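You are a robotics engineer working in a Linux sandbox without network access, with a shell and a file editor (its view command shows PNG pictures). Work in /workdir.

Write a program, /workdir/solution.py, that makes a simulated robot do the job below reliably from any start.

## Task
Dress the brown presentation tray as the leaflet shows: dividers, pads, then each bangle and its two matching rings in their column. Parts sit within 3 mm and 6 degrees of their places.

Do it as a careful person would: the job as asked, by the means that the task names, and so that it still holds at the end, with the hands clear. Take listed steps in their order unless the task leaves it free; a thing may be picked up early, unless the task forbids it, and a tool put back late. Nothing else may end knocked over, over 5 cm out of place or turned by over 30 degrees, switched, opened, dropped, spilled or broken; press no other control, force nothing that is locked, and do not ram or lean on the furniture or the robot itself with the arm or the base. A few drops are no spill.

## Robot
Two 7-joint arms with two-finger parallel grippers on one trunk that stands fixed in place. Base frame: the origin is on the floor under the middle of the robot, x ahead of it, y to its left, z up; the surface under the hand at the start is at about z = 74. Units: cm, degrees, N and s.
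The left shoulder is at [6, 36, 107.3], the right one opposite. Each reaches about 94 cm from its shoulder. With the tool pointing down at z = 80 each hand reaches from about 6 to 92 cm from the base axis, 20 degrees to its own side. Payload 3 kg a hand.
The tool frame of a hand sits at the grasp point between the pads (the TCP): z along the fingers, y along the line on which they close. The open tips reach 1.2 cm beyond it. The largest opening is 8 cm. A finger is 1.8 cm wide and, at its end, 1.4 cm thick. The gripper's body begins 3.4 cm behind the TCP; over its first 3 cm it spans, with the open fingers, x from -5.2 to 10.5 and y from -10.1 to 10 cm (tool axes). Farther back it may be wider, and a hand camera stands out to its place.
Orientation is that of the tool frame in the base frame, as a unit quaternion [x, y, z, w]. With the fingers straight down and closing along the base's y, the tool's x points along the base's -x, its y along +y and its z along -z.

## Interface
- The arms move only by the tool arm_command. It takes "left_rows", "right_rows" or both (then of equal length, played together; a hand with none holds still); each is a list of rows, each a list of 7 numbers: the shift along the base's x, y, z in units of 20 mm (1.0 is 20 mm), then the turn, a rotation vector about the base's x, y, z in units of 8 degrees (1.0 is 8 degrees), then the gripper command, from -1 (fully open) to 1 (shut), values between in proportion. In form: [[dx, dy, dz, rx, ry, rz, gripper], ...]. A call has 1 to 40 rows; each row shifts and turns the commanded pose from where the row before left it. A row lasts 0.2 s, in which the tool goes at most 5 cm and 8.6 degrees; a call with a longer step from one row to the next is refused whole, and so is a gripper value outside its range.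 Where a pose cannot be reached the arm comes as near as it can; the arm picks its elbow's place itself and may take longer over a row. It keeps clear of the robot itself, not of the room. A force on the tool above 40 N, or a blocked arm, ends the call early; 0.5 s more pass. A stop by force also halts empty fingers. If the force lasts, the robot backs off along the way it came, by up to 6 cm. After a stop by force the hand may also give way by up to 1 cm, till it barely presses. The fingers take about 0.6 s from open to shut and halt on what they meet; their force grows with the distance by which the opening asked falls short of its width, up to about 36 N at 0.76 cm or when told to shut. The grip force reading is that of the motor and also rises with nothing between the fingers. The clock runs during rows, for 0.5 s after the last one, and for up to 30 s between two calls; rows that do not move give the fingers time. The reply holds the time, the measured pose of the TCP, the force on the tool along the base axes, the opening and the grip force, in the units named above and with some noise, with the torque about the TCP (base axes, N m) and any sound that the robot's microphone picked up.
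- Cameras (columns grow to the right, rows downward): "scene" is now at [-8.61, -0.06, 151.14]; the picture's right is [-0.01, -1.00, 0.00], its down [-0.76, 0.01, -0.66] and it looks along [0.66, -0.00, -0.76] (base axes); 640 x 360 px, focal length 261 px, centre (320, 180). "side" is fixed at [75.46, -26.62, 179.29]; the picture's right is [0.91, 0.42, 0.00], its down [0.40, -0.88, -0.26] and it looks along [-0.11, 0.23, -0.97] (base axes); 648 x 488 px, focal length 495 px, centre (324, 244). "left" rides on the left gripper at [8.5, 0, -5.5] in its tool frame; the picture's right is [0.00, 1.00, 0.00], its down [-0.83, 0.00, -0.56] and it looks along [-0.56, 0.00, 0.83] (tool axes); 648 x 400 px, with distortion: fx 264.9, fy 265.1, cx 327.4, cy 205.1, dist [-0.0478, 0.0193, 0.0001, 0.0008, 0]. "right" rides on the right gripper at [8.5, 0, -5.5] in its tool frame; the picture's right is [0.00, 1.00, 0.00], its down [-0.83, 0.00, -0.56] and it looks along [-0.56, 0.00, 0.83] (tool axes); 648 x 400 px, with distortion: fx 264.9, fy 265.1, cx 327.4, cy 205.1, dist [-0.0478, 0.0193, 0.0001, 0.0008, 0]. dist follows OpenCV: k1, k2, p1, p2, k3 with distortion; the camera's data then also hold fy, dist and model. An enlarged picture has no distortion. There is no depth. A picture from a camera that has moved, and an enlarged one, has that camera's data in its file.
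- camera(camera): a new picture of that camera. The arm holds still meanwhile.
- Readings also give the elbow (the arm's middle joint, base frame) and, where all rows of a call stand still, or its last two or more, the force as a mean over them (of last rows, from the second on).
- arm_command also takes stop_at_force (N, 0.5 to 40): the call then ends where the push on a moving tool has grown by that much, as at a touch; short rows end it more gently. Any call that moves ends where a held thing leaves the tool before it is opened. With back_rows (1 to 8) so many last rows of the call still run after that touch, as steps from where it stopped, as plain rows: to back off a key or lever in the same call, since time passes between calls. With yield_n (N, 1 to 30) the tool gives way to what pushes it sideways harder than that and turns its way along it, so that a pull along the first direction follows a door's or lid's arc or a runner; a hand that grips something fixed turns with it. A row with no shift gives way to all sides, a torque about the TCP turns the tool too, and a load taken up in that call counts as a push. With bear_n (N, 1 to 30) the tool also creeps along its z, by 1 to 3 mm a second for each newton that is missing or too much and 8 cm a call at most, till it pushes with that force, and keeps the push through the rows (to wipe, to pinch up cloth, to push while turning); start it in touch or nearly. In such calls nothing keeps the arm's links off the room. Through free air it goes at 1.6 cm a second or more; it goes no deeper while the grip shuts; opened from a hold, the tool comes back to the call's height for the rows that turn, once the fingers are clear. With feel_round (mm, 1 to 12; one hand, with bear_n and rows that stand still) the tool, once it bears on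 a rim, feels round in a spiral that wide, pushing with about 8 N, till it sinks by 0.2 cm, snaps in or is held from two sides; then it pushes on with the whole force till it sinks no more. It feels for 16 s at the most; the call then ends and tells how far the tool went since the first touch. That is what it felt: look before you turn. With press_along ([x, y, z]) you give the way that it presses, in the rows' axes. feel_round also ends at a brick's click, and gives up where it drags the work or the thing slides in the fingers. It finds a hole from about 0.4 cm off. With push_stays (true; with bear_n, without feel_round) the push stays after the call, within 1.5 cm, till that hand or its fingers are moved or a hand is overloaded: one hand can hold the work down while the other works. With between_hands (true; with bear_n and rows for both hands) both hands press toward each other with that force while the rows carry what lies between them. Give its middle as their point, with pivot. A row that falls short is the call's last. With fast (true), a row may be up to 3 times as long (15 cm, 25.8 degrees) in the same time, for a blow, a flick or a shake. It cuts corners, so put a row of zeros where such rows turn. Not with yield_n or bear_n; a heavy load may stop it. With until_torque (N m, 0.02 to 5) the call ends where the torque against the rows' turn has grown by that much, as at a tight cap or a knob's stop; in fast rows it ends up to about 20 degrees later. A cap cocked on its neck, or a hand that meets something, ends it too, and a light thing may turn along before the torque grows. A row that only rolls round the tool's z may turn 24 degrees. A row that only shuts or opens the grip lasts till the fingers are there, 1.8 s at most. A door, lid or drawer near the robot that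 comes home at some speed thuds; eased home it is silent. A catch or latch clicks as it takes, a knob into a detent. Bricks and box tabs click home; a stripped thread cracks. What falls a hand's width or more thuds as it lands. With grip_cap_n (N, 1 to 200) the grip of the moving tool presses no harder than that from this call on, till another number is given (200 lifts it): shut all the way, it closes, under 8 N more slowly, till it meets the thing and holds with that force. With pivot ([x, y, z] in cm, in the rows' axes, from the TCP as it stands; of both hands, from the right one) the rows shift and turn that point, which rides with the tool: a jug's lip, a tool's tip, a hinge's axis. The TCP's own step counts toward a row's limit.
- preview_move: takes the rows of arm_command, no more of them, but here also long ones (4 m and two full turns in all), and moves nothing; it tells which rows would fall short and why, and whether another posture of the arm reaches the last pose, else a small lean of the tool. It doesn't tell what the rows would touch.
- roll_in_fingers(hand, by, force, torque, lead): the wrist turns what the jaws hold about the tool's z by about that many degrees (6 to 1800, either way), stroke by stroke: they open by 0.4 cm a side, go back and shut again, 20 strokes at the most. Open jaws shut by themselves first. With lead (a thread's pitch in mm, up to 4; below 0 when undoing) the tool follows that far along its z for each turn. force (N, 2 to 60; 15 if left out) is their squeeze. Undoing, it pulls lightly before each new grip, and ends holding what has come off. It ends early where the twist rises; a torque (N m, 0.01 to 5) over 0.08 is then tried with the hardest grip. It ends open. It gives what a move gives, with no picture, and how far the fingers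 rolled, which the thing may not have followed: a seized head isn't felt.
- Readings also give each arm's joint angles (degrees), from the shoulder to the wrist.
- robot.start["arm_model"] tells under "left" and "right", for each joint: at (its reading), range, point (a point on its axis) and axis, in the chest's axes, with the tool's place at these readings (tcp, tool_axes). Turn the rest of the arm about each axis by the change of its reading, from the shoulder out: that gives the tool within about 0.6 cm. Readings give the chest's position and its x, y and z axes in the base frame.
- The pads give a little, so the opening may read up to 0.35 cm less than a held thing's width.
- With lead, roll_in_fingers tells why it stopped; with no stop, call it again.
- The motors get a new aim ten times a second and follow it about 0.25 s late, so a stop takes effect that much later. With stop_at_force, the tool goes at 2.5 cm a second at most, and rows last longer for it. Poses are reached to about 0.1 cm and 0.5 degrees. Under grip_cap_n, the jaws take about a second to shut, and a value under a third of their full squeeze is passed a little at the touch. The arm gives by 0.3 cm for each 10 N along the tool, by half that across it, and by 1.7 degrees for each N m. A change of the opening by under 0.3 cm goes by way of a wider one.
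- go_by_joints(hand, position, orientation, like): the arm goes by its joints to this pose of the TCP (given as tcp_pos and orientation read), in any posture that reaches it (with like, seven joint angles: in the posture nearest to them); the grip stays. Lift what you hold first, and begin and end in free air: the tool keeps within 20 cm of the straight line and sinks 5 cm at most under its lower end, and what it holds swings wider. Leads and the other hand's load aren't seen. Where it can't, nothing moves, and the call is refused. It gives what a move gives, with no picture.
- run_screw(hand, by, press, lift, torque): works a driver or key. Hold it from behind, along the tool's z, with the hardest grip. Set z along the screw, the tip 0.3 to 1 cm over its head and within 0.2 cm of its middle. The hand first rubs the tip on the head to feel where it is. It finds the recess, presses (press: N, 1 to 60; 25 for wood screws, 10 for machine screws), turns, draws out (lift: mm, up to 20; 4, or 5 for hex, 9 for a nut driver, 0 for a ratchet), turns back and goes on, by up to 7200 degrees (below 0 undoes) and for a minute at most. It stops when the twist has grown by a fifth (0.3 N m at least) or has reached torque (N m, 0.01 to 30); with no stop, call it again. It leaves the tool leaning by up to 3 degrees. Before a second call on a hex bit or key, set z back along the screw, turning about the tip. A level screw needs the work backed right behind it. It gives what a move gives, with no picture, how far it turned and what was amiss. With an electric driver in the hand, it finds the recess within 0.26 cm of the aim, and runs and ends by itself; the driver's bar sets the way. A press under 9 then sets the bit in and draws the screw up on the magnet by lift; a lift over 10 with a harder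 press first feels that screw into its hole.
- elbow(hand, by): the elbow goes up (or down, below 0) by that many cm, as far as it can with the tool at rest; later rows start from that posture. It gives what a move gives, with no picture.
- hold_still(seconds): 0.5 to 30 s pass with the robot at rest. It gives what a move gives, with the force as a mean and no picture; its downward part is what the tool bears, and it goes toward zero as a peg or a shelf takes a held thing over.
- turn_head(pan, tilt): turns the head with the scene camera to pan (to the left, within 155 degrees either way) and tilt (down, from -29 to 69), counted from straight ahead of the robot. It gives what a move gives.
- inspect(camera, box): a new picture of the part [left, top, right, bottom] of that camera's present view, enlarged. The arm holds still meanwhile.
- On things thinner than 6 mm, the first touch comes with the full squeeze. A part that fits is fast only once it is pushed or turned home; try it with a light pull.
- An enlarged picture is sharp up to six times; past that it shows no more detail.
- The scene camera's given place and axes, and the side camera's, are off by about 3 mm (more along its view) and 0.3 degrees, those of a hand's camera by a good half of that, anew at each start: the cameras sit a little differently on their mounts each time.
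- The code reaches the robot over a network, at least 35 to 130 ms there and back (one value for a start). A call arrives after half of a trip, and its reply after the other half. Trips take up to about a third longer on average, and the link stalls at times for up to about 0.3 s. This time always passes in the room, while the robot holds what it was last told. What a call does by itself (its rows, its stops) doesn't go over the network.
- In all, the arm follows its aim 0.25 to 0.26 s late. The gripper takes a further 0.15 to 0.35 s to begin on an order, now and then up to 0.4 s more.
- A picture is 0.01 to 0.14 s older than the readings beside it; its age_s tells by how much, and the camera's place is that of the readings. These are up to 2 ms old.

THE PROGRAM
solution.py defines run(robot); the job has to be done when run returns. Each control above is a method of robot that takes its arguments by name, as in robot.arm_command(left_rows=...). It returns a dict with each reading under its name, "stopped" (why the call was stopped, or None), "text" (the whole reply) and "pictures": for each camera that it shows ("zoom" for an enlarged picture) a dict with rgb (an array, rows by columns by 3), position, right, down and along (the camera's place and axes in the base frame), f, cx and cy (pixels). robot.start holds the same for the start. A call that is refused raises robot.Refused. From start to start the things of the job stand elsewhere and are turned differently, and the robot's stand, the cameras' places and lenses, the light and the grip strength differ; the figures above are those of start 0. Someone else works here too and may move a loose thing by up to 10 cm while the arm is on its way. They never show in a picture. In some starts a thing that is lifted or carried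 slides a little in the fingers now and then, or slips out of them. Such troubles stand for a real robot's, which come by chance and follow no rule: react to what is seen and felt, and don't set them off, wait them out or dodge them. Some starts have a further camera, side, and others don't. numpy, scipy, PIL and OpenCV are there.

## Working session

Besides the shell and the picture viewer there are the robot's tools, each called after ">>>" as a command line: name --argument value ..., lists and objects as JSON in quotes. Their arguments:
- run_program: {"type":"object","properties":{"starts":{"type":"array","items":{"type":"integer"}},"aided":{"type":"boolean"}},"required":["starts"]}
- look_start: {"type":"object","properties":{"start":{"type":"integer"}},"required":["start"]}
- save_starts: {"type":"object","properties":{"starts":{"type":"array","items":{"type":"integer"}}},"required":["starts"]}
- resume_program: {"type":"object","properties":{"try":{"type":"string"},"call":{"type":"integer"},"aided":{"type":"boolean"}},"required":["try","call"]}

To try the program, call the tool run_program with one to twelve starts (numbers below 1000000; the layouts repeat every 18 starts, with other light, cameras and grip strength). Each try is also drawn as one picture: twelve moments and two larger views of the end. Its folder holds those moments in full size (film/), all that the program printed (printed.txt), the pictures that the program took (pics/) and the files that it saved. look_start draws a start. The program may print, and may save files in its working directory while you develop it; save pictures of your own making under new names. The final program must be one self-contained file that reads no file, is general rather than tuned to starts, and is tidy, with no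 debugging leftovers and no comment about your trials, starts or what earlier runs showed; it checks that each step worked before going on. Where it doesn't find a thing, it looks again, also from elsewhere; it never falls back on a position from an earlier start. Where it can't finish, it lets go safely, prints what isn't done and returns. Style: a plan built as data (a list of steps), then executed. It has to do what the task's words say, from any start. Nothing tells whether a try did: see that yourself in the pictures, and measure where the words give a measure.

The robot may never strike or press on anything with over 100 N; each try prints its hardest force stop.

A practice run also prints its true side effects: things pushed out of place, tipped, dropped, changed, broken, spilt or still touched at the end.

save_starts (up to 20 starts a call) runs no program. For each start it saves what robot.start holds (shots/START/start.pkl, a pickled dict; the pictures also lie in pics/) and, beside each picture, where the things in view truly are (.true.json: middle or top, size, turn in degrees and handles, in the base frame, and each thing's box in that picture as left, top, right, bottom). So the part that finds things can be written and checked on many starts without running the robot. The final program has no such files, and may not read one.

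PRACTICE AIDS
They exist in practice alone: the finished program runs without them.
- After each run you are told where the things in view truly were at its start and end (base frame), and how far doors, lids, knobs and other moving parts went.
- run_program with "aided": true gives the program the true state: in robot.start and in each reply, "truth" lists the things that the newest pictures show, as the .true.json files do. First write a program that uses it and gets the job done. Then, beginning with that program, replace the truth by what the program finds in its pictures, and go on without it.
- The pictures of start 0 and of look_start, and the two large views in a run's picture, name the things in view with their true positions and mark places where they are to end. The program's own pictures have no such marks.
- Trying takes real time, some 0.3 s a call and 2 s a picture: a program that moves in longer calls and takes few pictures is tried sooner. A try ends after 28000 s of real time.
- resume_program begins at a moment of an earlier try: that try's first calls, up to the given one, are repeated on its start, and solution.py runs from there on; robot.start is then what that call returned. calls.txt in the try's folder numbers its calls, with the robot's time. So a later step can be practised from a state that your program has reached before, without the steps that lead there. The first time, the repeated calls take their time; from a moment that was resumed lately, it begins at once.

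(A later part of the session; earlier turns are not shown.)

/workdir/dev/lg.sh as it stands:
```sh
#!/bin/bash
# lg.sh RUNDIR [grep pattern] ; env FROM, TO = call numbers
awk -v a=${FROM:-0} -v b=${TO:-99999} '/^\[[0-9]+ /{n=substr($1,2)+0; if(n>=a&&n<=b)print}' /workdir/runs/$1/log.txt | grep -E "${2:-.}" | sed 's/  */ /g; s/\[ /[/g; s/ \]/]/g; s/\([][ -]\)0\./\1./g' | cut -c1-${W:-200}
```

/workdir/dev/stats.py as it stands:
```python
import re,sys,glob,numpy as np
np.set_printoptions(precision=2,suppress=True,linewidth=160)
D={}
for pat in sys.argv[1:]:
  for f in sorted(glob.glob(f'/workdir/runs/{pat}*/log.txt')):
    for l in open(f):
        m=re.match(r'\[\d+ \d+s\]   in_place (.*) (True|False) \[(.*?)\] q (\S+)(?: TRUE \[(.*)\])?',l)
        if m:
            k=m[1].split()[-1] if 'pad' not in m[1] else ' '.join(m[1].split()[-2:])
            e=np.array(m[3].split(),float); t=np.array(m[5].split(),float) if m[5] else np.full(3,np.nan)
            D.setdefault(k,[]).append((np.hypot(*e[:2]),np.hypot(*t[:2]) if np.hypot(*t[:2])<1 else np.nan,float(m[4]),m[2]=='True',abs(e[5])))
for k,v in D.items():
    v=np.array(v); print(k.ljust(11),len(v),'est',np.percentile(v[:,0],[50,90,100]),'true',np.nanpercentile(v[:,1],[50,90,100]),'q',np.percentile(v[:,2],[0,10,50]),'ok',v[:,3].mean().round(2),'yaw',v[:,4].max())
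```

>>> run_program --starts '[140,141,142,143,144,145,146,147,148,149,150,151]' --aided true

```text
start 140: the program ran to its end; ended at 788 s after 418 calls; force stops 0; side effects: none; picture: runs/023_start140/film.png
truly, at the start (base frame, cm): long divider middle [81.9, -32.5, 76.5], turned -90.0 degrees; short divider middle [75.5, -32.5, 76.5], turned -90.0 degrees; short divider middle [78.7, -32.5, 76.5], turned -90.0 degrees; bangle pad middle [61.0, 23.1, 76.6], turned -90.0 degrees; red resin bangle middle [79.3, 14.5, 75.8], turned -90.0 degrees; ring pad middle [53.3, 33.6, 76.6], turned 106.0 degrees; yellow resin ring middle [65.5, -28.5, 76.4], turned -90.0 degrees; yellow resin ring middle [60.5, -23.5, 76.4], turned -90.0 degrees; bangle pad middle [70.0, 13.7, 76.6], turned -90.0 degrees; green resin bangle middle [88.1, 34.6, 74.8], turned -133.0 degrees; ring pad middle [70.0, 23.1, 77.0], turned -90.0 degrees; red resin ring middle [60.5, -33.5, 76.4], turned -90.0 degrees; red resin ring middle [65.5, -23.5, 76.4], turned -90.0 degrees; bangle pad middle [64.4, 34.2, 76.6], turned -19.0 degrees; yellow resin bangle middle [80.5, 25.2, 75.8], turned 87.0 degrees; ring pad middle [52.4, -8.4, 76.5], turned 56.0 degrees
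truly, at the end (base frame, cm): long divider middle [73.2, -4.9, 76.7], turned -92.0 degrees; short divider middle [73.3, -1.2, 76.7], turned 178.0 degrees; short divider middle [73.0, -8.7, 76.7], turned 178.0 degrees; bangle pad middle [69.3, -4.9, 77.1], turned -92.0 degrees; red resin bangle middle [77.0, 2.5, 77.3], turned -106.0 degrees; ring pad middle [69.2, -12.4, 77.5], turned 88.0 degrees; yellow resin ring middle [77.0, -6.9, 76.9], turned -92.0 degrees; yellow resin ring middle [77.0, -3.3, 76.9], turned -92.0 degrees; bangle pad middle [77.1, 2.4, 77.1], turned -92.0 degrees; green resin bangle middle [76.7, -12.5, 77.3], turned 166.0 degrees; ring pad middle [77.0, -5.1, 77.5], turned -92.0 degrees; red resin ring middle [69.6, 0.9, 76.9], turned -92.0 degrees; red resin ring middle [69.9, 4.4, 76.9], turned -91.0 degrees; bangle pad middle [76.7, -12.6, 77.1], turned -2.0 degrees; yellow resin bangle middle [69.3, -4.8, 77.3], turned 86.0 degrees; ring pad middle [69.7, 2.6, 77.5], turned 88.0 degrees
The tray is dressed.

start 141: the program ran to its end; ended at 715 s after 406 calls; force stops 0; side effects: none; picture: runs/023_start141/film.png
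truly, at the start (base frame, cm): long divider middle [76.9, -22.5, 76.5], turned -90.0 degrees; short divider middle [70.5, -22.5, 76.5], turned -90.0 degrees; short divider middle [73.7, -22.5, 76.5], turned -90.0 degrees; bangle pad middle [63.4, 37.6, 76.6], turned -78.0 degrees; red resin bangle middle [84.9, 34.3, 74.8], turned -180.0 degrees; ring pad middle [50.1, 43.0, 76.8], turned 117.0 degrees; yellow resin ring middle [60.5, -18.5, 76.4], turned -90.0 degrees; yellow resin ring middle [55.5, -13.5, 76.4], turned -90.0 degrees; bangle pad middle [65.0, 23.7, 76.6], turned -90.0 degrees; green resin bangle middle [76.8, 44.7, 75.8], turned -2.0 degrees; ring pad middle [48.3, 12.6, 76.6], turned -19.0 degrees; red resin ring middle [55.5, -23.5, 76.4], turned -90.0 degrees; red resin ring middle [60.5, -13.5, 76.4], turned -90.0 degrees; bangle pad middle [65.5, 46.8, 76.6], turned -90.0 degrees; yellow resin bangle middle [75.3, 27.5, 75.8], turned -150.0 degrees; ring pad middle [56.0, 23.7, 77.0], turned -90.0 degrees
truly, at the end (base frame, cm): long divider middle [67.7, 5.2, 76.7], turned -89.0 degrees; short divider middle [67.6, 9.0, 76.7], turned -179.0 degrees; short divider middle [67.8, 1.4, 76.7], turned -179.0 degrees; bangle pad middle [64.0, 5.2, 77.1], turned -89.0 degrees; red resin bangle middle [71.1, 12.8, 77.3], turned -178.0 degrees; ring pad middle [64.1, -2.4, 77.5], turned 91.0 degrees; yellow resin ring middle [71.4, 3.4, 76.9], turned -89.0 degrees; yellow resin ring middle [71.3, 7.0, 76.9], turned -89.0 degrees; bangle pad middle [71.3, 12.8, 77.1], turned -88.0 degrees; green resin bangle middle [71.5, -2.2, 77.3], turned -1.0 degrees; ring pad middle [71.5, 5.2, 77.5], turned -89.0 degrees; red resin ring middle [63.7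, 10.8, 76.9], turned -58.0 degrees; red resin ring middle [63.7, 14.5, 76.9], turned -89.0 degrees; bangle pad middle [71.6, -2.2, 77.1], turned -89.0 degrees; yellow resin bangle middle [64.0, 5.2, 77.3], turned -149.0 degrees; ring pad middle [63.8, 12.7, 77.5], turned -89.0 degrees
The tray is dressed.

start 142: the program ran to its end; ended at 749 s after 419 calls; force stops 0; side effects: none; picture: runs/023_start142/film.png
truly, at the start (base frame, cm): long divider middle [71.9, -22.5, 76.5], turned -90.0 degrees; short divider middle [65.5, -22.5, 76.5], turned -90.0 degrees; short divider middle [68.7, -22.5, 76.5], turned -90.0 degrees; bangle pad middle [45.9, 6.4, 76.5], turned 133.0 degrees; red resin bangle middle [43.1, 17.9, 74.8], turned 22.0 degrees; ring pad middle [51.6, 36.4, 77.0], turned -2.0 degrees; yellow resin ring middle [55.5, -18.5, 76.4], turned -90.0 degrees; yellow resin ring middle [50.5, -13.5, 76.4], turned -90.0 degrees; bangle pad middle [56.7, 24.4, 76.6], turned -86.0 degrees; green resin bangle middle [70.7, 45.6, 75.8], turned -111.0 degrees; ring pad middle [60.0, 33.1, 77.0], turned -90.0 degrees; red resin ring middle [50.5, -23.5, 76.4], turned -90.0 degrees; red resin ring middle [55.5, -13.5, 76.4], turned -90.0 degrees; bangle pad middle [60.0, 42.5, 76.6], turned -90.0 degrees; yellow resin bangle middle [71.5, 33.9, 75.8], turned 33.0 degrees; ring pad middle [40.6, 36.1, 76.0], turned -38.0 degrees
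truly, at the end (base frame, cm): long divider middle [62.5, 4.9, 76.7], turned -90.0 degrees; short divider middle [62.5, 8.7, 76.7], turned -180.0 degrees; short divider middle [62.5, 1.2, 76.7], turned -180.0 degrees; bangle pad middle [58.8, 4.9, 77.1], turned 90.0 degrees; red resin bangle middle [66.3, 12.5, 77.3], turned 52.0 degrees; ring pad middle [66.3, 4.9, 77.5], turned -90.0 degrees; yellow resin ring middle [66.2, 3.1, 76.9], turned -1.0 degrees; yellow resin ring middle [66.2, 6.6, 76.9], turned -166.0 degrees; bangle pad middle [66.3, 12.4, 77.1], turned -90.0 degrees; green resin bangle middle [66.3, -2.6, 77.3], turned -115.0 degrees; ring pad middle [58.7, 12.4, 77.5], turned -90.0 degrees; red resin ring middle [58.7, 10.6, 76.9], turned -90.0 degrees; red resin ring middle [58.7, 14.2, 76.9], turned -90.0 degrees; bangle pad middle [66.3, -2.6, 77.1], turned -90.0 degrees; yellow resin bangle middle [58.8, 4.9, 77.3], turned 33.0 degrees; ring pad middle [58.8, -2.6, 77.5], turned -90.0 degrees
The tray is dressed.

start 143: the program ran to its end; ended at 699 s after 405 calls; force stops 0; side effects: none; picture: runs/023_start143/film.png
truly, at the start (base frame, cm): long divider middle [81.9, -22.5, 76.5], turned -90.0 degrees; short divider middle [75.5, -22.5, 76.5], turned -90.0 degrees; short divider middle [78.7, -22.5, 76.5], turned -90.0 degrees; bangle pad middle [57.0, 27.6, 76.6], turned 5.0 degrees; red resin bangle middle [80.6, 23.6, 75.8], turned -50.0 degrees; ring pad middle [58.0, 44.7, 77.0], turned 42.0 degrees; yellow resin ring middle [65.5, -18.5, 76.4], turned -90.0 degrees; yellow resin ring middle [60.5, -13.5, 76.4], turned -90.0 degrees; bangle pad middle [68.5, 29.8, 76.6], turned -69.0 degrees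; green resin bangle middle [85.7, 42.8, 75.5], turned -110.0 degrees; ring pad middle [53.9, 13.7, 76.7], turned -38.0 degrees; red resin ring middle [60.5, -23.5, 76.4], turned -90.0 degrees; red resin ring middle [65.5, -13.5, 76.4], turned -90.0 degrees; bangle pad middle [69.2, 45.0, 76.6], turned -104.0 degrees; yellow resin bangle middle [79.3, 33.5, 75.8], turned -90.0 degrees; ring pad middle [57.9, -5.2, 77.0], turned -136.0 degrees
truly, at the end (base frame, cm): long divider middle [72.7, 5.4, 76.7], turned -90.0 degrees; short divider middle [72.7, 9.2, 76.7], turned -180.0 degrees; short divider middle [72.7, 1.7, 76.7], turned 180.0 degrees; bangle pad middle [69.0, 5.5, 77.1], turned 0.0 degrees; red resin bangle middle [76.3, 12.9, 77.3], turned -50.0 degrees; ring pad middle [68.9, -2.1, 77.5], turned 90.0 degrees; yellow resin ring middle [76.5, 3.7, 76.9], turned -119.0 degrees; yellow resin ring middle [76.5, 7.3, 76.9], turned -90.0 degrees; bangle pad middle [76.5, 13.0, 77.1], turned -90.0 degrees; green resin bangle middle [76.3, -2.0, 77.3], turned -140.0 degrees; ring pad middle [69.0, 13.0, 77.5], turned -90.0 degrees; red resin ring middle [68.9, 11.1, 76.9], turned -79.0 degrees; red resin ring middle [69.0, 14.8, 76.9], turned -89.0 degrees; bangle pad middle [76.5, -2.0, 77.1], turned -180.0 degrees; yellow resin bangle middle [68.9, 5.5, 77.3], turned -84.0 degrees; ring pad middle [76.4, 5.5, 77.5], turned -90.0 degrees
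The tray is dressed.

start 144: the program ran to its end; ended at 837 s after 458 calls; force stops 0; side effects: none; picture: runs/023_start144/film.png
truly, at the start (base frame, cm): long divider middle [76.9, -27.5, 76.5], turned -90.0 degrees; short divider middle [70.5, -27.5, 76.5], turned -90.0 degrees; short divider middle [73.7, -27.5, 76.5], turned -90.0 degrees; bangle pad middle [46.3, 19.7, 75.6], turned -151.0 degrees; red resin bangle middle [51.2, 6.0, 75.7], turned 93.0 degrees; ring pad middle [54.1, 39.3, 77.0], turned -95.0 degrees; yellow resin ring middle [60.5, -23.5, 76.4], turned -90.0 degrees; yellow resin ring middle [55.5, -18.5, 76.4], turned -90.0 degrees; bangle pad middle [65.0, 18.7, 76.6], turned -90.0 degrees; green resin bangle middle [84.0, 27.2, 74.8], turned -154.0 degrees; ring pad middle [74.3, 38.7, 77.0], turned 79.0 degrees; red resin ring middle [55.5, -28.5, 76.4], turned -90.0 degrees; red resin ring middle [60.5, -18.5, 76.4], turned -90.0 degrees; bangle pad middle [65.0, 37.5, 76.6], turned -90.0 degrees; yellow resin bangle middle [74.0, 17.9, 75.8], turned 69.0 degrees; ring pad middle [56.0, 18.7, 77.0], turned -90.0 degrees
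truly, at the end (base frame, cm): long divider middle [67.7, 0.8, 76.7], turned -90.0 degrees; short divider middle [67.7, 4.6, 76.7], turned 180.0 degrees; short divider middle [67.6, -2.9, 76.7], turned 179.0 degrees; bangle pad middle [63.9, 0.9, 77.1], turned 180.0 degrees; red resin bangle middle [71.5, 8.4, 77.3], turned 123.0 degrees; ring pad middle [63.8, -6.7, 77.5], turned -90.0 degrees; yellow resin ring middle [71.3, -1.1, 76.9], turned -109.0 degrees; yellow resin ring middle [71.4, 2.5, 76.9], turned -91.0 degrees; bangle pad middle [71.5, 8.3, 77.1], turned -90.0 degrees; green resin bangle middle [71.3, -6.7, 77.3], turned -154.0 degrees; ring pad middle [71.4, 0.8, 77.5], turned 90.0 degrees; red resin ring middle [63.8, 6.4, 76.9], turned -91.0 degrees; red resin ring middle [63.9, 10.2, 76.9], turned -90.0 degrees; bangle pad middle [71.3, -6.7, 77.1], turned -90.0 degrees; yellow resin bangle middle [63.9, 0.9, 77.3], turned 69.0 degrees; ring pad middle [63.9, 8.3, 77.5], turned -90.0 degrees
The tray is dressed.

start 145: the program ran to its end; ended at 989 s after 486 calls; force stops 0; side effects: none; picture: runs/023_start145/film.png
truly, at the start (base frame, cm): long divider middle [86.9, -22.5, 76.5], turned -90.0 degrees; short divider middle [80.5, -22.5, 76.5], turned -90.0 degrees; short divider middle [83.7, -22.5, 76.5], turned -90.0 degrees; bangle pad middle [55.9, 21.4, 75.6], turned -121.0 degrees; red resin bangle middle [86.4, 26.3, 75.8], turned -57.0 degrees; ring pad middle [55.8, 35.3, 76.0], turned 104.0 degrees; yellow resin ring middle [70.5, -18.5, 76.4], turned -90.0 degrees; yellow resin ring middle [65.5, -13.5, 76.4], turned -90.0 degrees; bangle pad middle [62.9, 8.3, 76.6], turned 45.0 degrees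; green resin bangle middle [84.3, 42.5, 75.8], turned -90.0 degrees; ring pad middle [75.0, 33.1, 77.0], turned -90.0 degrees; red resin ring middle [65.5, -23.5, 76.4], turned -90.0 degrees; red resin ring middle [70.5, -13.5, 76.4], turned -90.0 degrees; bangle pad middle [75.0, 42.5, 76.6], turned -90.0 degrees; yellow resin bangle middle [92.6, 39.5, 75.3], turned 91.0 degrees; ring pad middle [66.0, 23.7, 77.0], turned -90.0 degrees
truly, at the end (base frame, cm): long divider middle [78.7, 4.7, 76.7], turned -85.0 degrees; short divider middle [78.4, 8.5, 76.7], turned -175.0 degrees; short divider middle [79.1, 1.0, 76.7], turned -175.0 degrees; bangle pad middle [75.0, 4.5, 77.1], turned -85.0 degrees; red resin bangle middle [81.5, 12.7, 77.3], turned -81.0 degrees; ring pad middle [75.7, -3.1, 77.5], turned 95.0 degrees; yellow resin ring middle [82.7, 3.5, 76.9], turned -41.0 degrees; yellow resin ring middle [82.3, 7.0, 76.9], turned -85.0 degrees; bangle pad middle [81.8, 12.6, 77.1], turned 5.0 degrees; green resin bangle middle [82.9, -2.6, 77.3], turned 156.0 degrees; ring pad middle [82.5, 5.2, 77.5], turned -85.0 degrees; red resin ring middle [74.5, 10.3, 76.9], turned -115.0 degrees; red resin ring middle [74.2, 13.7, 76.9], turned -116.0 degrees; bangle pad middle [83.1, -2.4, 77.1], turned -85.0 degrees; yellow resin bangle middle [75.2, 4.4, 77.3], turned 126.0 degrees; ring pad middle [74.4, 12.0, 77.5], turned -85.0 degrees
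The tray is dressed.

start 146: the program ran to its end; ended at 757 s after 430 calls; force stops 0; side effects: none; picture: runs/023_start146/film.png
truly, at the start (base frame, cm): long divider middle [71.9, -22.5, 76.5], turned -90.0 degrees; short divider middle [65.5, -22.5, 76.5], turned -90.0 degrees; short divider middle [68.7, -22.5, 76.5], turned -90.0 degrees; bangle pad middle [41.1, 41.1, 75.6], turned -165.0 degrees; red resin bangle middle [63.9, 22.2, 75.8], turned -2.0 degrees; ring pad middle [56.5, 44.4, 77.0], turned -169.0 degrees; yellow resin ring middle [55.5, -18.5, 76.4], turned -90.0 degrees; yellow resin ring middle [50.5, -13.5, 76.4], turned -90.0 degrees; bangle pad middle [79.4, 37.0, 75.6], turned 108.0 degrees; green resin bangle middle [67.1, 44.6, 75.8], turned 38.0 degrees; ring pad middle [60.0, 33.1, 77.0], turned -90.0 degrees; red resin ring middle [50.5, -23.5, 76.4], turned -90.0 degrees; red resin ring middle [55.5, -13.5, 76.4], turned -90.0 degrees; bangle pad middle [42.2, 26.1, 75.6], turned 176.0 degrees; yellow resin bangle middle [69.3, 33.5, 75.8], turned -90.0 degrees; ring pad middle [42.4, 10.1, 76.5], turned -108.0 degrees
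truly, at the end (base frame, cm): long divider middle [62.7, 5.2, 76.7], turned -90.0 degrees; short divider middle [62.8, 8.9, 76.7], turned 180.0 degrees; short divider middle [62.7, 1.4, 76.7], turned 180.0 degrees; bangle pad middle [66.4, -2.3, 77.1], turned 180.0 degrees; red resin bangle middle [66.6, 12.7, 77.3], turned -2.0 degrees; ring pad middle [59.0, -2.3, 77.5], turned 89.0 degrees; yellow resin ring middle [66.4, 3.4, 76.9], turned -89.0 degrees; yellow resin ring middle [66.4, 7.0, 76.9], turned -90.0 degrees; bangle pad middle [59.0, 5.1, 77.1], turned 90.0 degrees; green resin bangle middle [66.4, -2.3, 77.3], turned 38.0 degrees; ring pad middle [66.5, 5.2, 77.5], turned -90.0 degrees; red resin ring middle [59.0, 10.9, 76.9], turned -63.0 degrees; red resin ring middle [59.0, 14.4, 76.9], turned -89.0 degrees; bangle pad middle [66.5, 12.7, 77.1], turned 89.0 degrees; yellow resin bangle middle [59.0, 5.2, 77.3], turned -90.0 degrees; ring pad middle [59.0, 12.7, 77.5], turned -90.0 degrees
The tray is dressed.

start 147: the program ran to its end; ended at 680 s after 406 calls; force stops 0; side effects: none; picture: runs/023_start147/film.png
truly, at the start (base frame, cm): long divider middle [76.9, -27.5, 76.5], turned -90.0 degrees; short divider middle [70.5, -27.5, 76.5], turned -90.0 degrees; short divider middle [73.7, -27.5, 76.5], turned -90.0 degrees; bangle pad middle [53.6, 37.2, 76.6], turned -170.0 degrees; red resin bangle middle [52.7, 14.8, 75.8], turned 28.0 degrees; ring pad middle [46.5, 26.0, 76.0], turned 156.0 degrees; yellow resin ring middle [60.5, -23.5, 76.4], turned -90.0 degrees; yellow resin ring middle [55.5, -18.5, 76.4], turned -90.0 degrees; bangle pad middle [65.0, 18.7, 76.6], turned -90.0 degrees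; green resin bangle middle [76.6, 20.5, 75.8], turned -123.0 degrees; ring pad middle [65.0, 28.1, 77.0], turned -90.0 degrees; red resin ring middle [55.5, -28.5, 76.4], turned -90.0 degrees; red resin ring middle [60.5, -18.5, 76.4], turned -90.0 degrees; bangle pad middle [65.0, 37.5, 76.6], turned -90.0 degrees; yellow resin bangle middle [84.4, 35.1, 74.8], turned -7.0 degrees; ring pad middle [47.3, -6.9, 76.5], turned -169.0 degrees
truly, at the end (base frame, cm): long divider middle [67.8, 0.0, 76.7], turned -91.0 degrees; short divider middle [67.9, 3.8, 76.7], turned 179.0 degrees; short divider middle [67.8, -3.8, 76.7], turned 179.0 degrees; bangle pad middle [71.5, -7.6, 77.1], turned 179.0 degrees; red resin bangle middle [71.5, 7.6, 77.3], turned 28.0 degrees; ring pad middle [64.0, -7.5, 77.5], turned 89.0 degrees; yellow resin ring middle [71.7, -1.9, 76.9], turned -91.0 degrees; yellow resin ring middle [71.6, 1.7, 76.9], turned -90.0 degrees; bangle pad middle [71.7, 7.4, 77.1], turned -91.0 degrees; green resin bangle middle [71.5, -7.4, 77.3], turned -123.0 degrees; ring pad middle [64.2, 7.5, 77.5], turned -91.0 degrees; red resin ring middle [64.2, 5.7, 76.9], turned -90.0 degrees; red resin ring middle [64.2, 9.3, 76.9], turned -91.0 degrees; bangle pad middle [64.1, 0.1, 77.1], turned -91.0 degrees; yellow resin bangle middle [64.1, 0.1, 77.3], turned -8.0 degrees; ring pad middle [71.6, -0.1, 77.5], turned -91.0 degrees
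The tray is dressed.

start 148: the program ran to its end; ended at 781 s after 450 calls; force stops 0; side effects: none; picture: runs/023_start148/film.png
truly, at the start (base frame, cm): long divider middle [81.9, -32.5, 76.5], turned -90.0 degrees; short divider middle [75.5, -32.5, 76.5], turned -90.0 degrees; short divider middle [78.7, -32.5, 76.5], turned -90.0 degrees; bangle pad middle [57.7, 21.8, 76.6], turned 176.0 degrees; red resin bangle middle [78.9, 20.1, 75.8], turned 177.0 degrees; ring pad middle [58.1, 32.2, 77.0], turned -113.0 degrees; yellow resin ring middle [65.5, -28.5, 76.4], turned -90.0 degrees; yellow resin ring middle [60.5, -23.5, 76.4], turned -90.0 degrees; bangle pad middle [70.0, 13.7, 76.6], turned -90.0 degrees; green resin bangle middle [85.9, 34.8, 75.5], turned 121.0 degrees; ring pad middle [70.0, 23.1, 77.0], turned -90.0 degrees; red resin ring middle [60.5, -33.5, 76.4], turned -90.0 degrees; red resin ring middle [65.5, -23.5, 76.4], turned -90.0 degrees; bangle pad middle [70.0, 32.5, 76.6], turned -90.0 degrees; yellow resin bangle middle [88.9, 22.2, 74.8], turned -51.0 degrees; ring pad middle [54.0, 9.9, 76.6], turned 81.0 degrees
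truly, at the end (base frame, cm): long divider middle [72.6, -5.1, 76.7], turned -90.0 degrees; short divider middle [72.7, -1.4, 76.7], turned -180.0 degrees; short divider middle [72.7, -8.8, 76.7], turned -180.0 degrees; bangle pad middle [68.8, -5.1, 77.1], turned -180.0 degrees; red resin bangle middle [76.4, 2.5, 77.3], turned 177.0 degrees; ring pad middle [69.0, -12.6, 77.5], turned -90.0 degrees; yellow resin ring middle [76.4, -6.9, 76.9], turned -16.0 degrees; yellow resin ring middle [76.3, -3.4, 76.9], turned -91.0 degrees; bangle pad middle [76.4, 2.4, 77.1], turned -90.0 degrees; green resin bangle middle [76.4, -12.6, 77.3], turned 107.0 degrees; ring pad middle [76.3, -5.1, 77.5], turned -90.0 degrees; red resin ring middle [68.8, 0.6, 76.9], turned -90.0 degrees; red resin ring middle [68.8, 4.1, 76.9], turned -91.0 degrees; bangle pad middle [76.4, -12.6, 77.1], turned -90.0 degrees; yellow resin bangle middle [68.9, -5.1, 77.3], turned -66.0 degrees; ring pad middle [68.9, 2.3, 77.5], turned 90.0 degrees
The tray is dressed.

start 149: the program ran to its end; ended at 1290 s after 561 calls; force stops 0; side effects: none; picture: runs/023_start149/film.png
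truly, at the start (base frame, cm): long divider middle [71.9, -22.5, 76.5], turned -90.0 degrees; short divider middle [65.5, -22.5, 76.5], turned -90.0 degrees; short divider middle [68.7, -22.5, 76.5], turned -90.0 degrees; bangle pad middle [79.5, 35.6, 75.6], turned 114.0 degrees; red resin bangle middle [69.3, 24.5, 75.8], turned -90.0 degrees; ring pad middle [47.8, 12.9, 77.0], turned -54.0 degrees; yellow resin ring middle [55.5, -18.5, 76.4], turned -90.0 degrees; yellow resin ring middle [50.5, -13.5, 76.4], turned -90.0 degrees; bangle pad middle [54.4, 24.5, 76.6], turned 95.0 degrees; green resin bangle middle [48.9, 43.2, 75.8], turned -97.0 degrees; ring pad middle [60.0, 33.1, 77.0], turned -90.0 degrees; red resin ring middle [50.5, -23.5, 76.4], turned -90.0 degrees; red resin ring middle [55.5, -13.5, 76.4], turned -90.0 degrees; bangle pad middle [60.0, 42.5, 76.6], turned -90.0 degrees; yellow resin bangle middle [77.2, 45.7, 75.3], turned -92.0 degrees; ring pad middle [41.8, 30.2, 76.0], turned 163.0 degrees
truly, at the end (base frame, cm): long divider middle [62.4, 5.0, 76.7], turned -89.0 degrees; short divider middle [62.3, 8.8, 76.7], turned -179.0 degrees; short divider middle [62.4, 1.2, 76.7], turned -179.0 degrees; bangle pad middle [79.5, 35.5, 75.6], turned 114.0 degrees; red resin bangle middle [69.3, 24.5, 75.8], turned -90.0 degrees; ring pad middle [47.8, 12.9, 77.0], turned -54.0 degrees; yellow resin ring middle [55.5, -18.5, 76.4], turned -90.0 degrees; yellow resin ring middle [50.5, -13.5, 76.4], turned -90.0 degrees; bangle pad middle [39.0, 2.2, 75.6], turned 91.0 degrees; green resin bangle middle [48.9, 43.2, 75.8], turned -97.0 degrees; ring pad middle [60.0, 33.1, 77.0], turned -90.0 degrees; red resin ring middle [50.5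, -23.5, 76.4], turned -90.0 degrees; red resin ring middle [55.5, -13.5, 76.4], turned -90.0 degrees; bangle pad middle [60.0, 42.5, 76.6], turned -90.0 degrees; yellow resin bangle middle [77.2, 45.7, 75.3], turned -91.0 degrees; ring pad middle [41.8, 30.2, 76.0], turned 163.0 degrees

start 150: the program ran to its end; ended at 735 s after 431 calls; force stops 0; side effects: none; picture: runs/023_start150/film.png
truly, at the start (base frame, cm): long divider middle [71.9, -22.5, 76.5], turned -90.0 degrees; short divider middle [65.5, -22.5, 76.5], turned -90.0 degrees; short divider middle [68.7, -22.5, 76.5], turned -90.0 degrees; bangle pad middle [46.7, 42.9, 76.6], turned -70.0 degrees; red resin bangle middle [69.9, 27.9, 75.8], turned 2.0 degrees; ring pad middle [70.9, 45.4, 77.0], turned 104.0 degrees; yellow resin ring middle [55.5, -18.5, 76.4], turned -90.0 degrees; yellow resin ring middle [50.5, -13.5, 76.4], turned -90.0 degrees; bangle pad middle [48.2, 5.9, 76.6], turned -19.0 degrees; green resin bangle middle [80.4, 31.7, 74.8], turned -112.0 degrees; ring pad middle [60.0, 33.1, 77.0], turned -90.0 degrees; red resin ring middle [50.5, -23.5, 76.4], turned -90.0 degrees; red resin ring middle [55.5, -13.5, 76.4], turned -90.0 degrees; bangle pad middle [57.6, 45.2, 76.6], turned 96.0 degrees; yellow resin bangle middle [49.7, 32.7, 75.8], turned -157.0 degrees; ring pad middle [41.4, 21.4, 76.0], turned -106.0 degrees
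truly, at the end (base frame, cm): long divider middle [62.5, 5.1, 76.7], turned -91.0 degrees; short divider middle [62.6, 8.9, 76.7], turned 179.0 degrees; short divider middle [62.5, 1.4, 76.7], turned 179.0 degrees; bangle pad middle [58.7, 5.1, 77.1], turned -91.0 degrees; red resin bangle middle [66.5, 12.7, 77.3], turned 1.0 degrees; ring pad middle [58.7, -2.3, 77.5], turned 89.0 degrees; yellow resin ring middle [66.3, 3.2, 76.9], turned -91.0 degrees; yellow resin ring middle [66.4, 6.9, 76.9], turned -91.0 degrees; bangle pad middle [66.4, 12.6, 77.1], turned -1.0 degrees; green resin bangle middle [66.2, -2.4, 77.3], turned -112.0 degrees; ring pad middle [66.3, 5.1, 77.5], turned -91.0 degrees; red resin ring middle [58.8, 10.8, 76.9], turned -91.0 degrees; red resin ring middle [58.9, 14.5, 76.9], turned -91.0 degrees; bangle pad middle [66.2, -2.5, 77.1], turned 89.0 degrees; yellow resin bangle middle [58.8, 5.2, 77.3], turned -157.0 degrees; ring pad middle [58.8, 12.7, 77.5], turned -90.0 degrees
The tray is dressed.

start 151: the program ran to its end; ended at 704 s after 408 calls; force stops 0; side effects: none; picture: runs/023_start151/film.png
truly, at the start (base frame, cm): long divider middle [71.9, -32.5, 76.5], turned -90.0 degrees; short divider middle [65.5, -32.5, 76.5], turned -90.0 degrees; short divider middle [68.7, -32.5, 76.5], turned -90.0 degrees; bangle pad middle [41.0, 31.8, 75.6], turned -118.0 degrees; red resin bangle middle [69.3, 14.5, 75.8], turned -90.0 degrees; ring pad middle [44.4, 5.0, 76.6], turned -2.0 degrees; yellow resin ring middle [55.5, -28.5, 76.4], turned -90.0 degrees; yellow resin ring middle [50.5, -23.5, 76.4], turned -90.0 degrees; bangle pad middle [79.9, 29.2, 75.6], turned 152.0 degrees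; green resin bangle middle [69.3, 32.5, 75.8], turned -90.0 degrees; ring pad middle [42.5, 18.8, 76.0], turned 90.0 degrees; red resin ring middle [50.5, -33.5, 76.4], turned -90.0 degrees; red resin ring middle [55.5, -23.5, 76.4], turned -90.0 degrees; bangle pad middle [60.0, 32.5, 76.6], turned -90.0 degrees; yellow resin bangle middle [69.3, 23.5, 75.8], turned -90.0 degrees; ring pad middle [46.0, -6.9, 76.9], turned -27.0 degrees
truly, at the end (base frame, cm): long divider middle [62.9, -5.3, 76.7], turned 89.0 degrees; short divider middle [63.0, -1.6, 76.7], turned 179.0 degrees; short divider middle [62.8, -9.1, 76.7], turned 179.0 degrees; bangle pad middle [66.4, -12.9, 77.1], turned -92.0 degrees; red resin bangle middle [66.7, 2.1, 77.3], turned -91.0 degrees; ring pad middle [59.4, 2.3, 77.5], turned -91.0 degrees; yellow resin ring middle [66.7, -7.3, 76.9], turned -91.0 degrees; yellow resin ring middle [66.7, -3.7, 76.9], turned -91.0 degrees; bangle pad middle [66.8, 2.2, 77.1], turned 89.0 degrees; green resin bangle middle [66.4, -12.9, 77.3], turned -91.0 degrees; ring pad middle [59.1, -12.8, 77.5], turned 89.0 degrees; red resin ring middle [59.3, 0.4, 76.9], turned -91.0 degrees; red resin ring middle [59.5, 4.0, 76.9], turned -91.0 degrees; bangle pad middle [59.1, -5.2, 77.1], turned -92.0 degrees; yellow resin bangle middle [59.1, -5.2, 77.3], turned -91.0 degrees; ring pad middle [66.7, -5.4, 77.5], turned -91.0 degrees
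The tray is dressed.
```

```bash
cd /workdir; for s in $(seq 140 151); do echo "-- $s"; W=170 dev/lg.sh 023_start$s "TROUBLE|left its|SOUND|STOP"; done; python dev/stats.py 023
```

```text
-- 140
-- 141
[217 409s] TROUBLE the fingers met something on the way down 
-- 142
[147 266s] STOP stopped in row 7 (left hand): the held thing left the tool; the commanded pose is now the measured one
[150 270s] TROUBLE stopped in row 7 (left hand): the held thing left the tool 
[178 316s] STOP stopped in row 10 (left hand): the held thing left the tool; the commanded pose is now the measured one
[181 320s] TROUBLE stopped in row 10 (left hand): the held thing left the tool 
-- 143
[233 412s] STOP stopped in row 12 (left hand): the held thing left the tool; the commanded pose is now the measured one
[236 416s] TROUBLE stopped in row 12 (left hand): the held thing left the tool 
-- 144
[74 143s] STOP stopped in row 7 (right hand): the held thing left the tool; the commanded pose is now the measured one
[77 148s] TROUBLE stopped in row 7 (right hand): the held thing left the tool 
[296 562s] TROUBLE it doesn't sit in its place 
-- 145
[163 314s] STOP stopped in row 8 (right hand): the held thing left the tool; the commanded pose is now the measured one
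[166 318s] TROUBLE stopped in row 8 (right hand): the held thing left the tool 
[397 808s] TROUBLE it doesn't go into its place 
-- 146
[234 431s] STOP stopped in row 8 (left hand): the held thing left the tool; the commanded pose is now the measured one
[237 436s] TROUBLE stopped in row 8 (left hand): the held thing left the tool 
-- 147
[236 412s] TROUBLE the fingers met something on the way down 
-- 148
[278 505s] STOP stopped in row 14 (left hand): the arm was blocked (forearm on something outside); the commanded pose is now the measured one
[278 505s] TROUBLE stopped in row 14 (left hand): the arm was blocked (forearm on something outside) 
[368 645s] STOP stopped in row 12 (right hand): the held thing left the tool; the commanded pose is now the measured one
[371 649s] TROUBLE stopped in row 12 (right hand): the held thing left the tool 
-- 149
[164 463s] TROUBLE it doesn't go into its place 
[194 514s] TROUBLE the fingers met something on the way down 
[212 545s] TROUBLE the fingers met something on the way down 
[241 596s] TROUBLE it doesn't show clearly 
[273 666s] TROUBLE it doesn't show clearly 
[305 734s] TROUBLE it doesn't show clearly 
[337 805s] TROUBLE it doesn't show clearly 
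[369 876s] TROUBLE it doesn't show clearly 
[401 947s] TROUBLE it doesn't show clearly 
[433 1016s] TROUBLE it doesn't show clearly 
[465 1087s] TROUBLE it doesn't show clearly 
[497 1157s] TROUBLE it doesn't show clearly 
[529 1226s] TROUBLE it doesn't show clearly 
[561 1290s] TROUBLE it doesn't show clearly 
-- 150
-- 151
divider     36 est [0.04 0.06 0.08] true [0.03 0.1  0.13] q [0.69 0.75 0.81] ok 1.0 yaw 0.23
bangle pad  33 est [0.06 0.09 0.1 ] true [0.07 0.15 0.18] q [0.69 0.7  0.85] ok 1.0 yaw 1.0
ring pad    33 est [0.09 0.13 0.17] true [0.09 0.14 0.21] q [0.47 0.51 0.61] ok 1.0 yaw 0.78
bangle      34 est [0.06 0.12 0.21] true [0.07 0.21 0.29] q [0.47 0.52 0.62] ok 0.97 yaw 0.0
ring        66 est [0.09 0.14 0.18] true [0.08 0.16 0.19] q [0.44 0.55 0.67] ok 1.0 yaw 0.0
```

```bash
cd /workdir && FROM=40 TO=275 W=210 dev/lg.sh 023_start149 | grep -v "tray True" | head -130
```

```text
[40 48s] survey 18 rb 70,25 .70; cb 54,25 .67; cr 48,13 .60; ps 66,-23 .74; ps 69,-23 .69; yr 51,-14 .69; yr 56,-19 .65; cb 60,43 .76; cr 60,33 .68; yb 78,46 .67; cb 80,36 .62; cr 42,30 .67; gb 49,43 .66; pl 72
[40 48s] STEP long divider cpu 44
[41 48s] choose right cost .7/0.0 pick [72.01 -22.56 77.09] yaw 90.1 tilt .2 put [62.53 4.94 77.58] yaw 89.8 tilt .0 
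[44 90s] sight [71.97 -22.54 75.23] yaw 89.8 tilt 1.5 q .72 est-true [.04 -.04 -.02]
[46 96s] near True [71.92 -22.54 75.26] yaw 89.8 tilt .5 [.77, .89] est-true [.01 -.04 .01]
[48 100s] feel False off [.08 .17 .14] f [.4 .3 1.3]
[49 101s] took w .25 err [.17 -.05 .14] f [-.5 .4 .7]
[52 105s] held [-.05 -.01 .01 -.23 -.14 -.15] w .25 [.2, .21] est-true [.04 -.15 -.03]
[54 111s] feel True off [.11 .07 .41] f [.9 .1 -.5]
[54 111s] pressed True off [.11 .07 .01] [.17 -.09 .1]
[60 117s] elbow right [32.8 -26.32 123.5] [29.01 -20.74 125.19]
[62 121s] in_place long divider True [.06 -. .02 -.01 -.03 .05] q .75 
[62 121s] STEP left short divider cpu 48
[63 121s] choose right cost 1.1/0.0 pick [65.81 -24.67 77.17] yaw 89.8 tilt .4 put [60.61 8.74 77.58] yaw -.3 tilt .1 
[66 124s] sight [65.56 -22.56 75.25] yaw 89.8 tilt .6 q .79 est-true [.05 -.05 -.]
[68 128s] near True [65.54 -22.55 75.27] yaw 89.8 tilt .3 [.84, .92] est-true [.03 -.05 .02]
[70 133s] feel False off [.02 -.22 .09] f [.5 -1. -.8]
[71 134s] took w .23 err [-.21 -.01 .1] f [.1 -.3 1.2]
[74 139s] held [-.05 .01 .12 -.05 -.45 .11] w .23 [.2, .32] est-true [.02 -.12 .12]
[76 146s] feel True off [.08 -.09 2.28] f [-.2 -.2 .8]
[77 153s] feel: ['first touch: [-.09, .09, -1.8]'] True
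[77 153s] pressed True off [.01 .01 .09] [-.28 .35 -.11]
[84 161s] in_place left short divider True [-.05 . -.06 . -.02 .12] q .85 
[84 161s] STEP right short divider cpu 51
[85 161s] choose right cost .9/0.0 pick [68.95 -24.62 77.22] yaw 89.7 tilt .4 put [60.66 1.19 77.58] yaw -.8 tilt .1 
[88 165s] sight [68.77 -22.57 75.29] yaw 89.8 tilt .5 q .82 est-true [.05 -.07 .04]
[90 170s] near True [68.74 -22.57 75.32] yaw 89.7 tilt .5 [.86, .92] est-true [.03 -.06 .07]
[92 174s] feel False off [.02 -.09 -.03] f [-.6 1. .3]
[93 175s] took w .26 err [-.14 -.01 -.02] f [-1.4 -.8 -.4]
[96 180s] held [-.02 .01 .02 -.04 -.3 .04] w .26 [.26, .31] est-true [-.01 -.09 .1]
[98 187s] feel True off [.02 .01 2.31] f [-.2 .5 1.7]
[99 190s] feel: ['irst touch: [-.14, .02, -1.02]'] True
[100 201s] feel: ['rst touch: [-.07, -.13, -.64]'] True
[100 201s] pressed True off [-.21 -.05 .07] [.22 .27 .06]
[107 209s] in_place right short divider True [-.01 . -.03 .01 -.01 -.07] q .85 TRUE [-.03 -. -.05]
[107 209s] STEP left bangle pad cpu 53
[109 214s] choose left cost 3.5/0.0 pick [54.45 24.49 77.88] yaw -129.7 tilt .2 put [66.6 12.22 78.39] yaw -135.9 tilt .1 
[111 218s] sight [54.2 24.15 74.98] yaw 4.6 tilt .2 q .55 est-true [-.21 -.35 .02]
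[113 221s] near True [53.97 23.89 74.09] yaw 4.7 tilt .1 [.53, .57] est-true [-.43 -.61 -.87]
[115 226s] feel True off [-.13 -.02 .23] f [.4 -.3 .2]
[116 227s] took w 4.8 err [.13 -.05 .37] f [.3 .8 2.3]
[118 230s] tray False [62.73 4.78 75.48] yaw -.9 tilt .1 [.38, .41] .44
[121 236s] head tray [62.69 4.79 75.49] yaw -.5 tilt .0 [.82]
[121 236s] AGAIN moved False [62.73 4.78 75.48] yaw -.9 tilt .1 [.82]
[123 242s] tray False [62.73 4.78 75.48] yaw -.9 tilt .1 [.37, .41] .44
[123 242s] held [.06 .13 -.09 -.19 .43 -.2] w 4.8 [.6, .59] est-true [-.56 -.61 -.98]
[125 247s] feel True off [-.07 -.02 1.24] f [.4 .2 -.5]
[126 264s] feel: ['he first touch: [.24, .2, .0]'] False
[127 281s] feel: ['e first touch: [.22, .24, .0]'] False
[128 298s] feel: [' first touch: [-.29, .07, .0]'] False
[128 298s] pressed False off [.15 .5 .82] [.32 .08 -.96]
[132 304s] head tray [62.73 4.82 75.49] yaw -.5 tilt .0 [.8]
[132 304s] AGAIN moved False [62.73 4.78 75.48] yaw -.9 tilt .1 [.8]
[134 310s] tray False [62.73 4.78 75.48] yaw -.9 tilt .1 [.39, .39] .41
[137 316s] head tray [62.73 4.83 75.49] yaw -.5 tilt .0 [.81]
[137 316s] AGAIN moved False [62.73 4.78 75.48] yaw -.9 tilt .1 [.81]
[139 322s] tray False [62.73 4.78 75.48] yaw -.9 tilt .1 [.37, .37] .46
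[139 322s] held [-.03 . .01 -.29 .5 -.06] w 4.8 [.61, .61] est-true [-.59 -.67 -.99]
[141 327s] feel True off [.13 -.1 1.23] f [-.8 -.5 .8]
[142 344s] feel: ['rst touch: [-.18, -.04, -.02]'] False
[143 361s] feel: ['irst touch: [.08, -.05, -.01]'] False
[144 378s] feel: ['first touch: [-.27, -.07, .0]'] False
[144 378s] pressed False off [-.24 -.23 .78] [.67 .19 .47]
[147 380s] tray False [62.73 4.78 75.48] yaw -.9 tilt .1 [.37, .37] .43
[150 386s] head tray [62.33 4.92 75.49] yaw 1.0 tilt .0 [.81]
[150 386s] AGAIN moved True [62.33 4.92 75.49] yaw 1.0 tilt .0 [.81]
[152 392s] tray False [62.33 4.92 75.49] yaw 1.0 tilt .0 [.39, .39] .44
[152 392s] held [.02 .03 -.01 -.39 .51 .04] w 4.8 [.6, .59] est-true [-.59 -.66 -.93]
[154 397s] feel True off [.25 -.07 1.22] f [.3 -.3 .]
[155 414s] feel: ['e first touch: [.22, .19, .0]'] False
[156 431s] feel: ['e first touch: [.24, .17, .0]'] False
[157 448s] feel: [' first touch: [-.25, .04, .0]'] False
[157 448s] pressed False off [.43 .28 .81] [.22 -.02 -.64]
[161 459s] feel True off [.05 .11 .76] f [.3 -.2 -.2]
[161 459s] aside [38.42 1.68 73.54] yaw -178.9 tilt .4
[164 463s] TROUBLE it doesn't go into its place 
[164 463s] PRINT left bangle pad: it doesn't go into its place
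[164 463s] STEP left bangle pad cpu 66
[164 463s] REVIEW
[166 469s] elbow left [-5.26 25.74 136.29] [-5.94 29.33 136.85]
[168 469s] head tray [62.38 4.93 75.49] yaw .9 tilt .0 [.82]
[168 469s] AGAIN moved False [62.33 4.92 75.49] yaw 1.0 tilt .0 [.82]
[172 476s] elbow left [26.83 32.43 132.31] [25.38 30.41 132.97]
[176 483s] tray False [62.33 4.92 75.49] yaw 1.0 tilt .0 [.45, .45] 1.0
[176 483s] review long divider True 2 [.56, .59] .53 [.08 . . -.02 .01 -.26] TRUE [. . -.05]
[176 483s] review left short divider False 2 [.44, .68] .5 [.07 .09 -.62 .22 -.49 -.54] TRUE [-.03 .05 -.05]
[183 496s] tray False [62.33 4.92 75.49] yaw 1.0 tilt .0 [.35, .32] 1.0
[183 496s] review left short divider True 2 [.77, .77] .76 [.06 .02 .03 -.01 .03 -.24] TRUE [-.03 .05 -.05]
[183 496s] review right short divider True 2 [.46, .46] .49 [-. -.02 . -.01 -. -.58] TRUE [-.07 -.05 -.05]
[184 496s] choose left cost 5.5/1.6 pick [79.67 35.91 76.87] yaw -20.7 tilt 7.9 put [65.9 12.54 78.39] yaw -44.0 tilt 8.0 
[185 499s] elbow left [29.51 35.78 129.83] [27.33 30.91 131.]
[187 502s] sight [79.72 35.47 73.98] yaw 24.5 tilt .1 q .50 est-true [.22 -.13 .02]
[189 505s] near True [80.26 35.25 73.07] yaw 24.5 tilt .2 [.51, .57] est-true [.76 -.36 -.89]
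[191 510s] feel True off [.11 .07 .38] f [. .1 .2]
[194 514s] TROUBLE the fingers met something on the way down 
[194 514s] PRINT left bangle pad: the fingers met something on the way down
[194 514s] STEP left bangle pad cpu 73
[195 514s] choose left cost 7.3/3.2 pick [80.32 35.4 75.94] yaw -110.5 tilt 15.9 put [65.84 12.6 78.37] yaw -44.0 tilt 16.0 
[197 519s] sight [79.39 35.1 73.98] yaw 24.4 tilt 1.0 q .57 est-true [-.11 -.53 .02]
[199 522s] near True [79.16 34.63 73.3] yaw 24.3 tilt .3 [.53, .51] est-true [-.33 -.98 -.66]
[200 522s] choose left cost 9.6/1.6 pick [79.1 34.65 76.19] yaw -20.7 tilt 7.7 put [65.9 12.54 78.39] yaw -44.0 tilt 8.0 
[202 529s] near False [79.16 34.63 73.3] yaw 24.3 tilt .3 [.36, .14] est-true [-.33 -.98 -.66]
[203 529s] choose left cost 9.4/1.6 pick [79.1 34.65 76.19] yaw -20.7 tilt 7.7 put [65.9 12.54 78.39] yaw -44.0 tilt 8.0 
[205 533s] sight [79.71 35.35 73.98] yaw 24.2 tilt .1 q .52 est-true [.21 -.25 .02]
[207 536s] near True [80.24 35.21 73.1] yaw 24.2 tilt .2 [.51, .55] est-true [.75 -.4 -.86]
[209 540s] feel True off [.06 .07 .34] f [-.7 .3 1.1]
[212 545s] TROUBLE the fingers met something on the way down 
[212 545s] PRINT left bangle pad: the fingers met something on the way down
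[212 545s] STEP left bangle pad cpu 83
[213 545s] choose left cost 7.3/3.2 pick [80.31 35.36 75.98] yaw -110.7 tilt 16.0 put [65.84 12.6 78.37] yaw -44.0 tilt 16.0 
[215 550s] sight [79.36 35.05 73.98] yaw 24.4 tilt .2 q .57 est-true [-.14 -.45 .02]
[217 553s] near True [79.15 34.57 73.29] yaw 24.2 tilt .3 [.53, .55] est-true [-.34 -.93 -.67]
[218 553s] choose left cost 10.5/4.7 pick [79.07 34.6 76.18] yaw -110.8 tilt 9.7 put [65.96 12.48 78.4] yaw -134.0 tilt .0 
[220 557s] near False [79.15 34.57 73.29] yaw 24.2 tilt .3 [.37, .36] est-true [-.34 -.93 -.67]
[221 557s] choose left cost 10.5/4.7 pick [79.07 34.6 76.18] yaw -110.8 tilt 9.7 put [65.96 12.48 78.4] yaw -134.0 tilt .0 
[223 562s] sight [79.51 35.05 73.98] yaw 24.3 tilt .1 q .49 est-true [.01 -.45 .02]
[225 564s] near True [79.38 34.73 73.02] yaw 24.1 tilt .4 [.46, .47] est-true [-.11 -.77 -.94]
[226 564s] choose left cost 10.8/4.8 pick [79.48 34.96 75.87] yaw 69.2 tilt 24.2 put [66.13 12.32 78.34] yaw -44.0 tilt 24.0 
[228 574s] near False [79.38 34.73 73.02] yaw 24.1 tilt .4 [.37, .18] est-true [-.11 -.77 -.94]
[229 574s] choose left cost 10.5/4.8 pick [79.48 34.96 75.87] yaw 69.2 tilt 24.2 put [66.13 12.32 78.34] yaw -44.0 tilt 24.0 
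[231 578s] sight [79.33 35.3 73.98] yaw 24.3 tilt .2 q .76 est-true [-.17 -.2 .02]
[233 580s] near True [79.49 35.75 72.56] yaw 24.4 tilt .2 [.7, .75] est-true [-.01 .25 -1.4]
[234 580s] choose left cost 10.3/3.2 pick [79.55 35.9 75.43] yaw -110.6 tilt 16.0 put [65.84 12.6 78.37] yaw -44.0 tilt 16.0 
[236 589s] near False [79.49 35.75 72.56] yaw 24.4 tilt .2 [.48, .12] est-true [-.01 .25 -1.4]
[237 589s] choose left cost 10.0/3.2 pick [79.55 35.9 75.43] yaw -110.6 tilt 16.0 put [65.84 12.6 78.37] yaw -44.0 tilt 16.0 
[239 593s] sight [79.32 35.09 73.98] yaw 24.4 tilt .6 q .53 est-true [-.17 -.43 .02]
[241 596s] near True [79.14 34.58 73.29] yaw 24.2 tilt .3 [.51, .53] est-true [-.36 -.93 -.67]
[241 596s] TROUBLE it doesn't show clearly 
[241 596s] PRINT left bangle pad: it doesn't show clearly
[241 596s] STEP left bangle pad cpu 104
```

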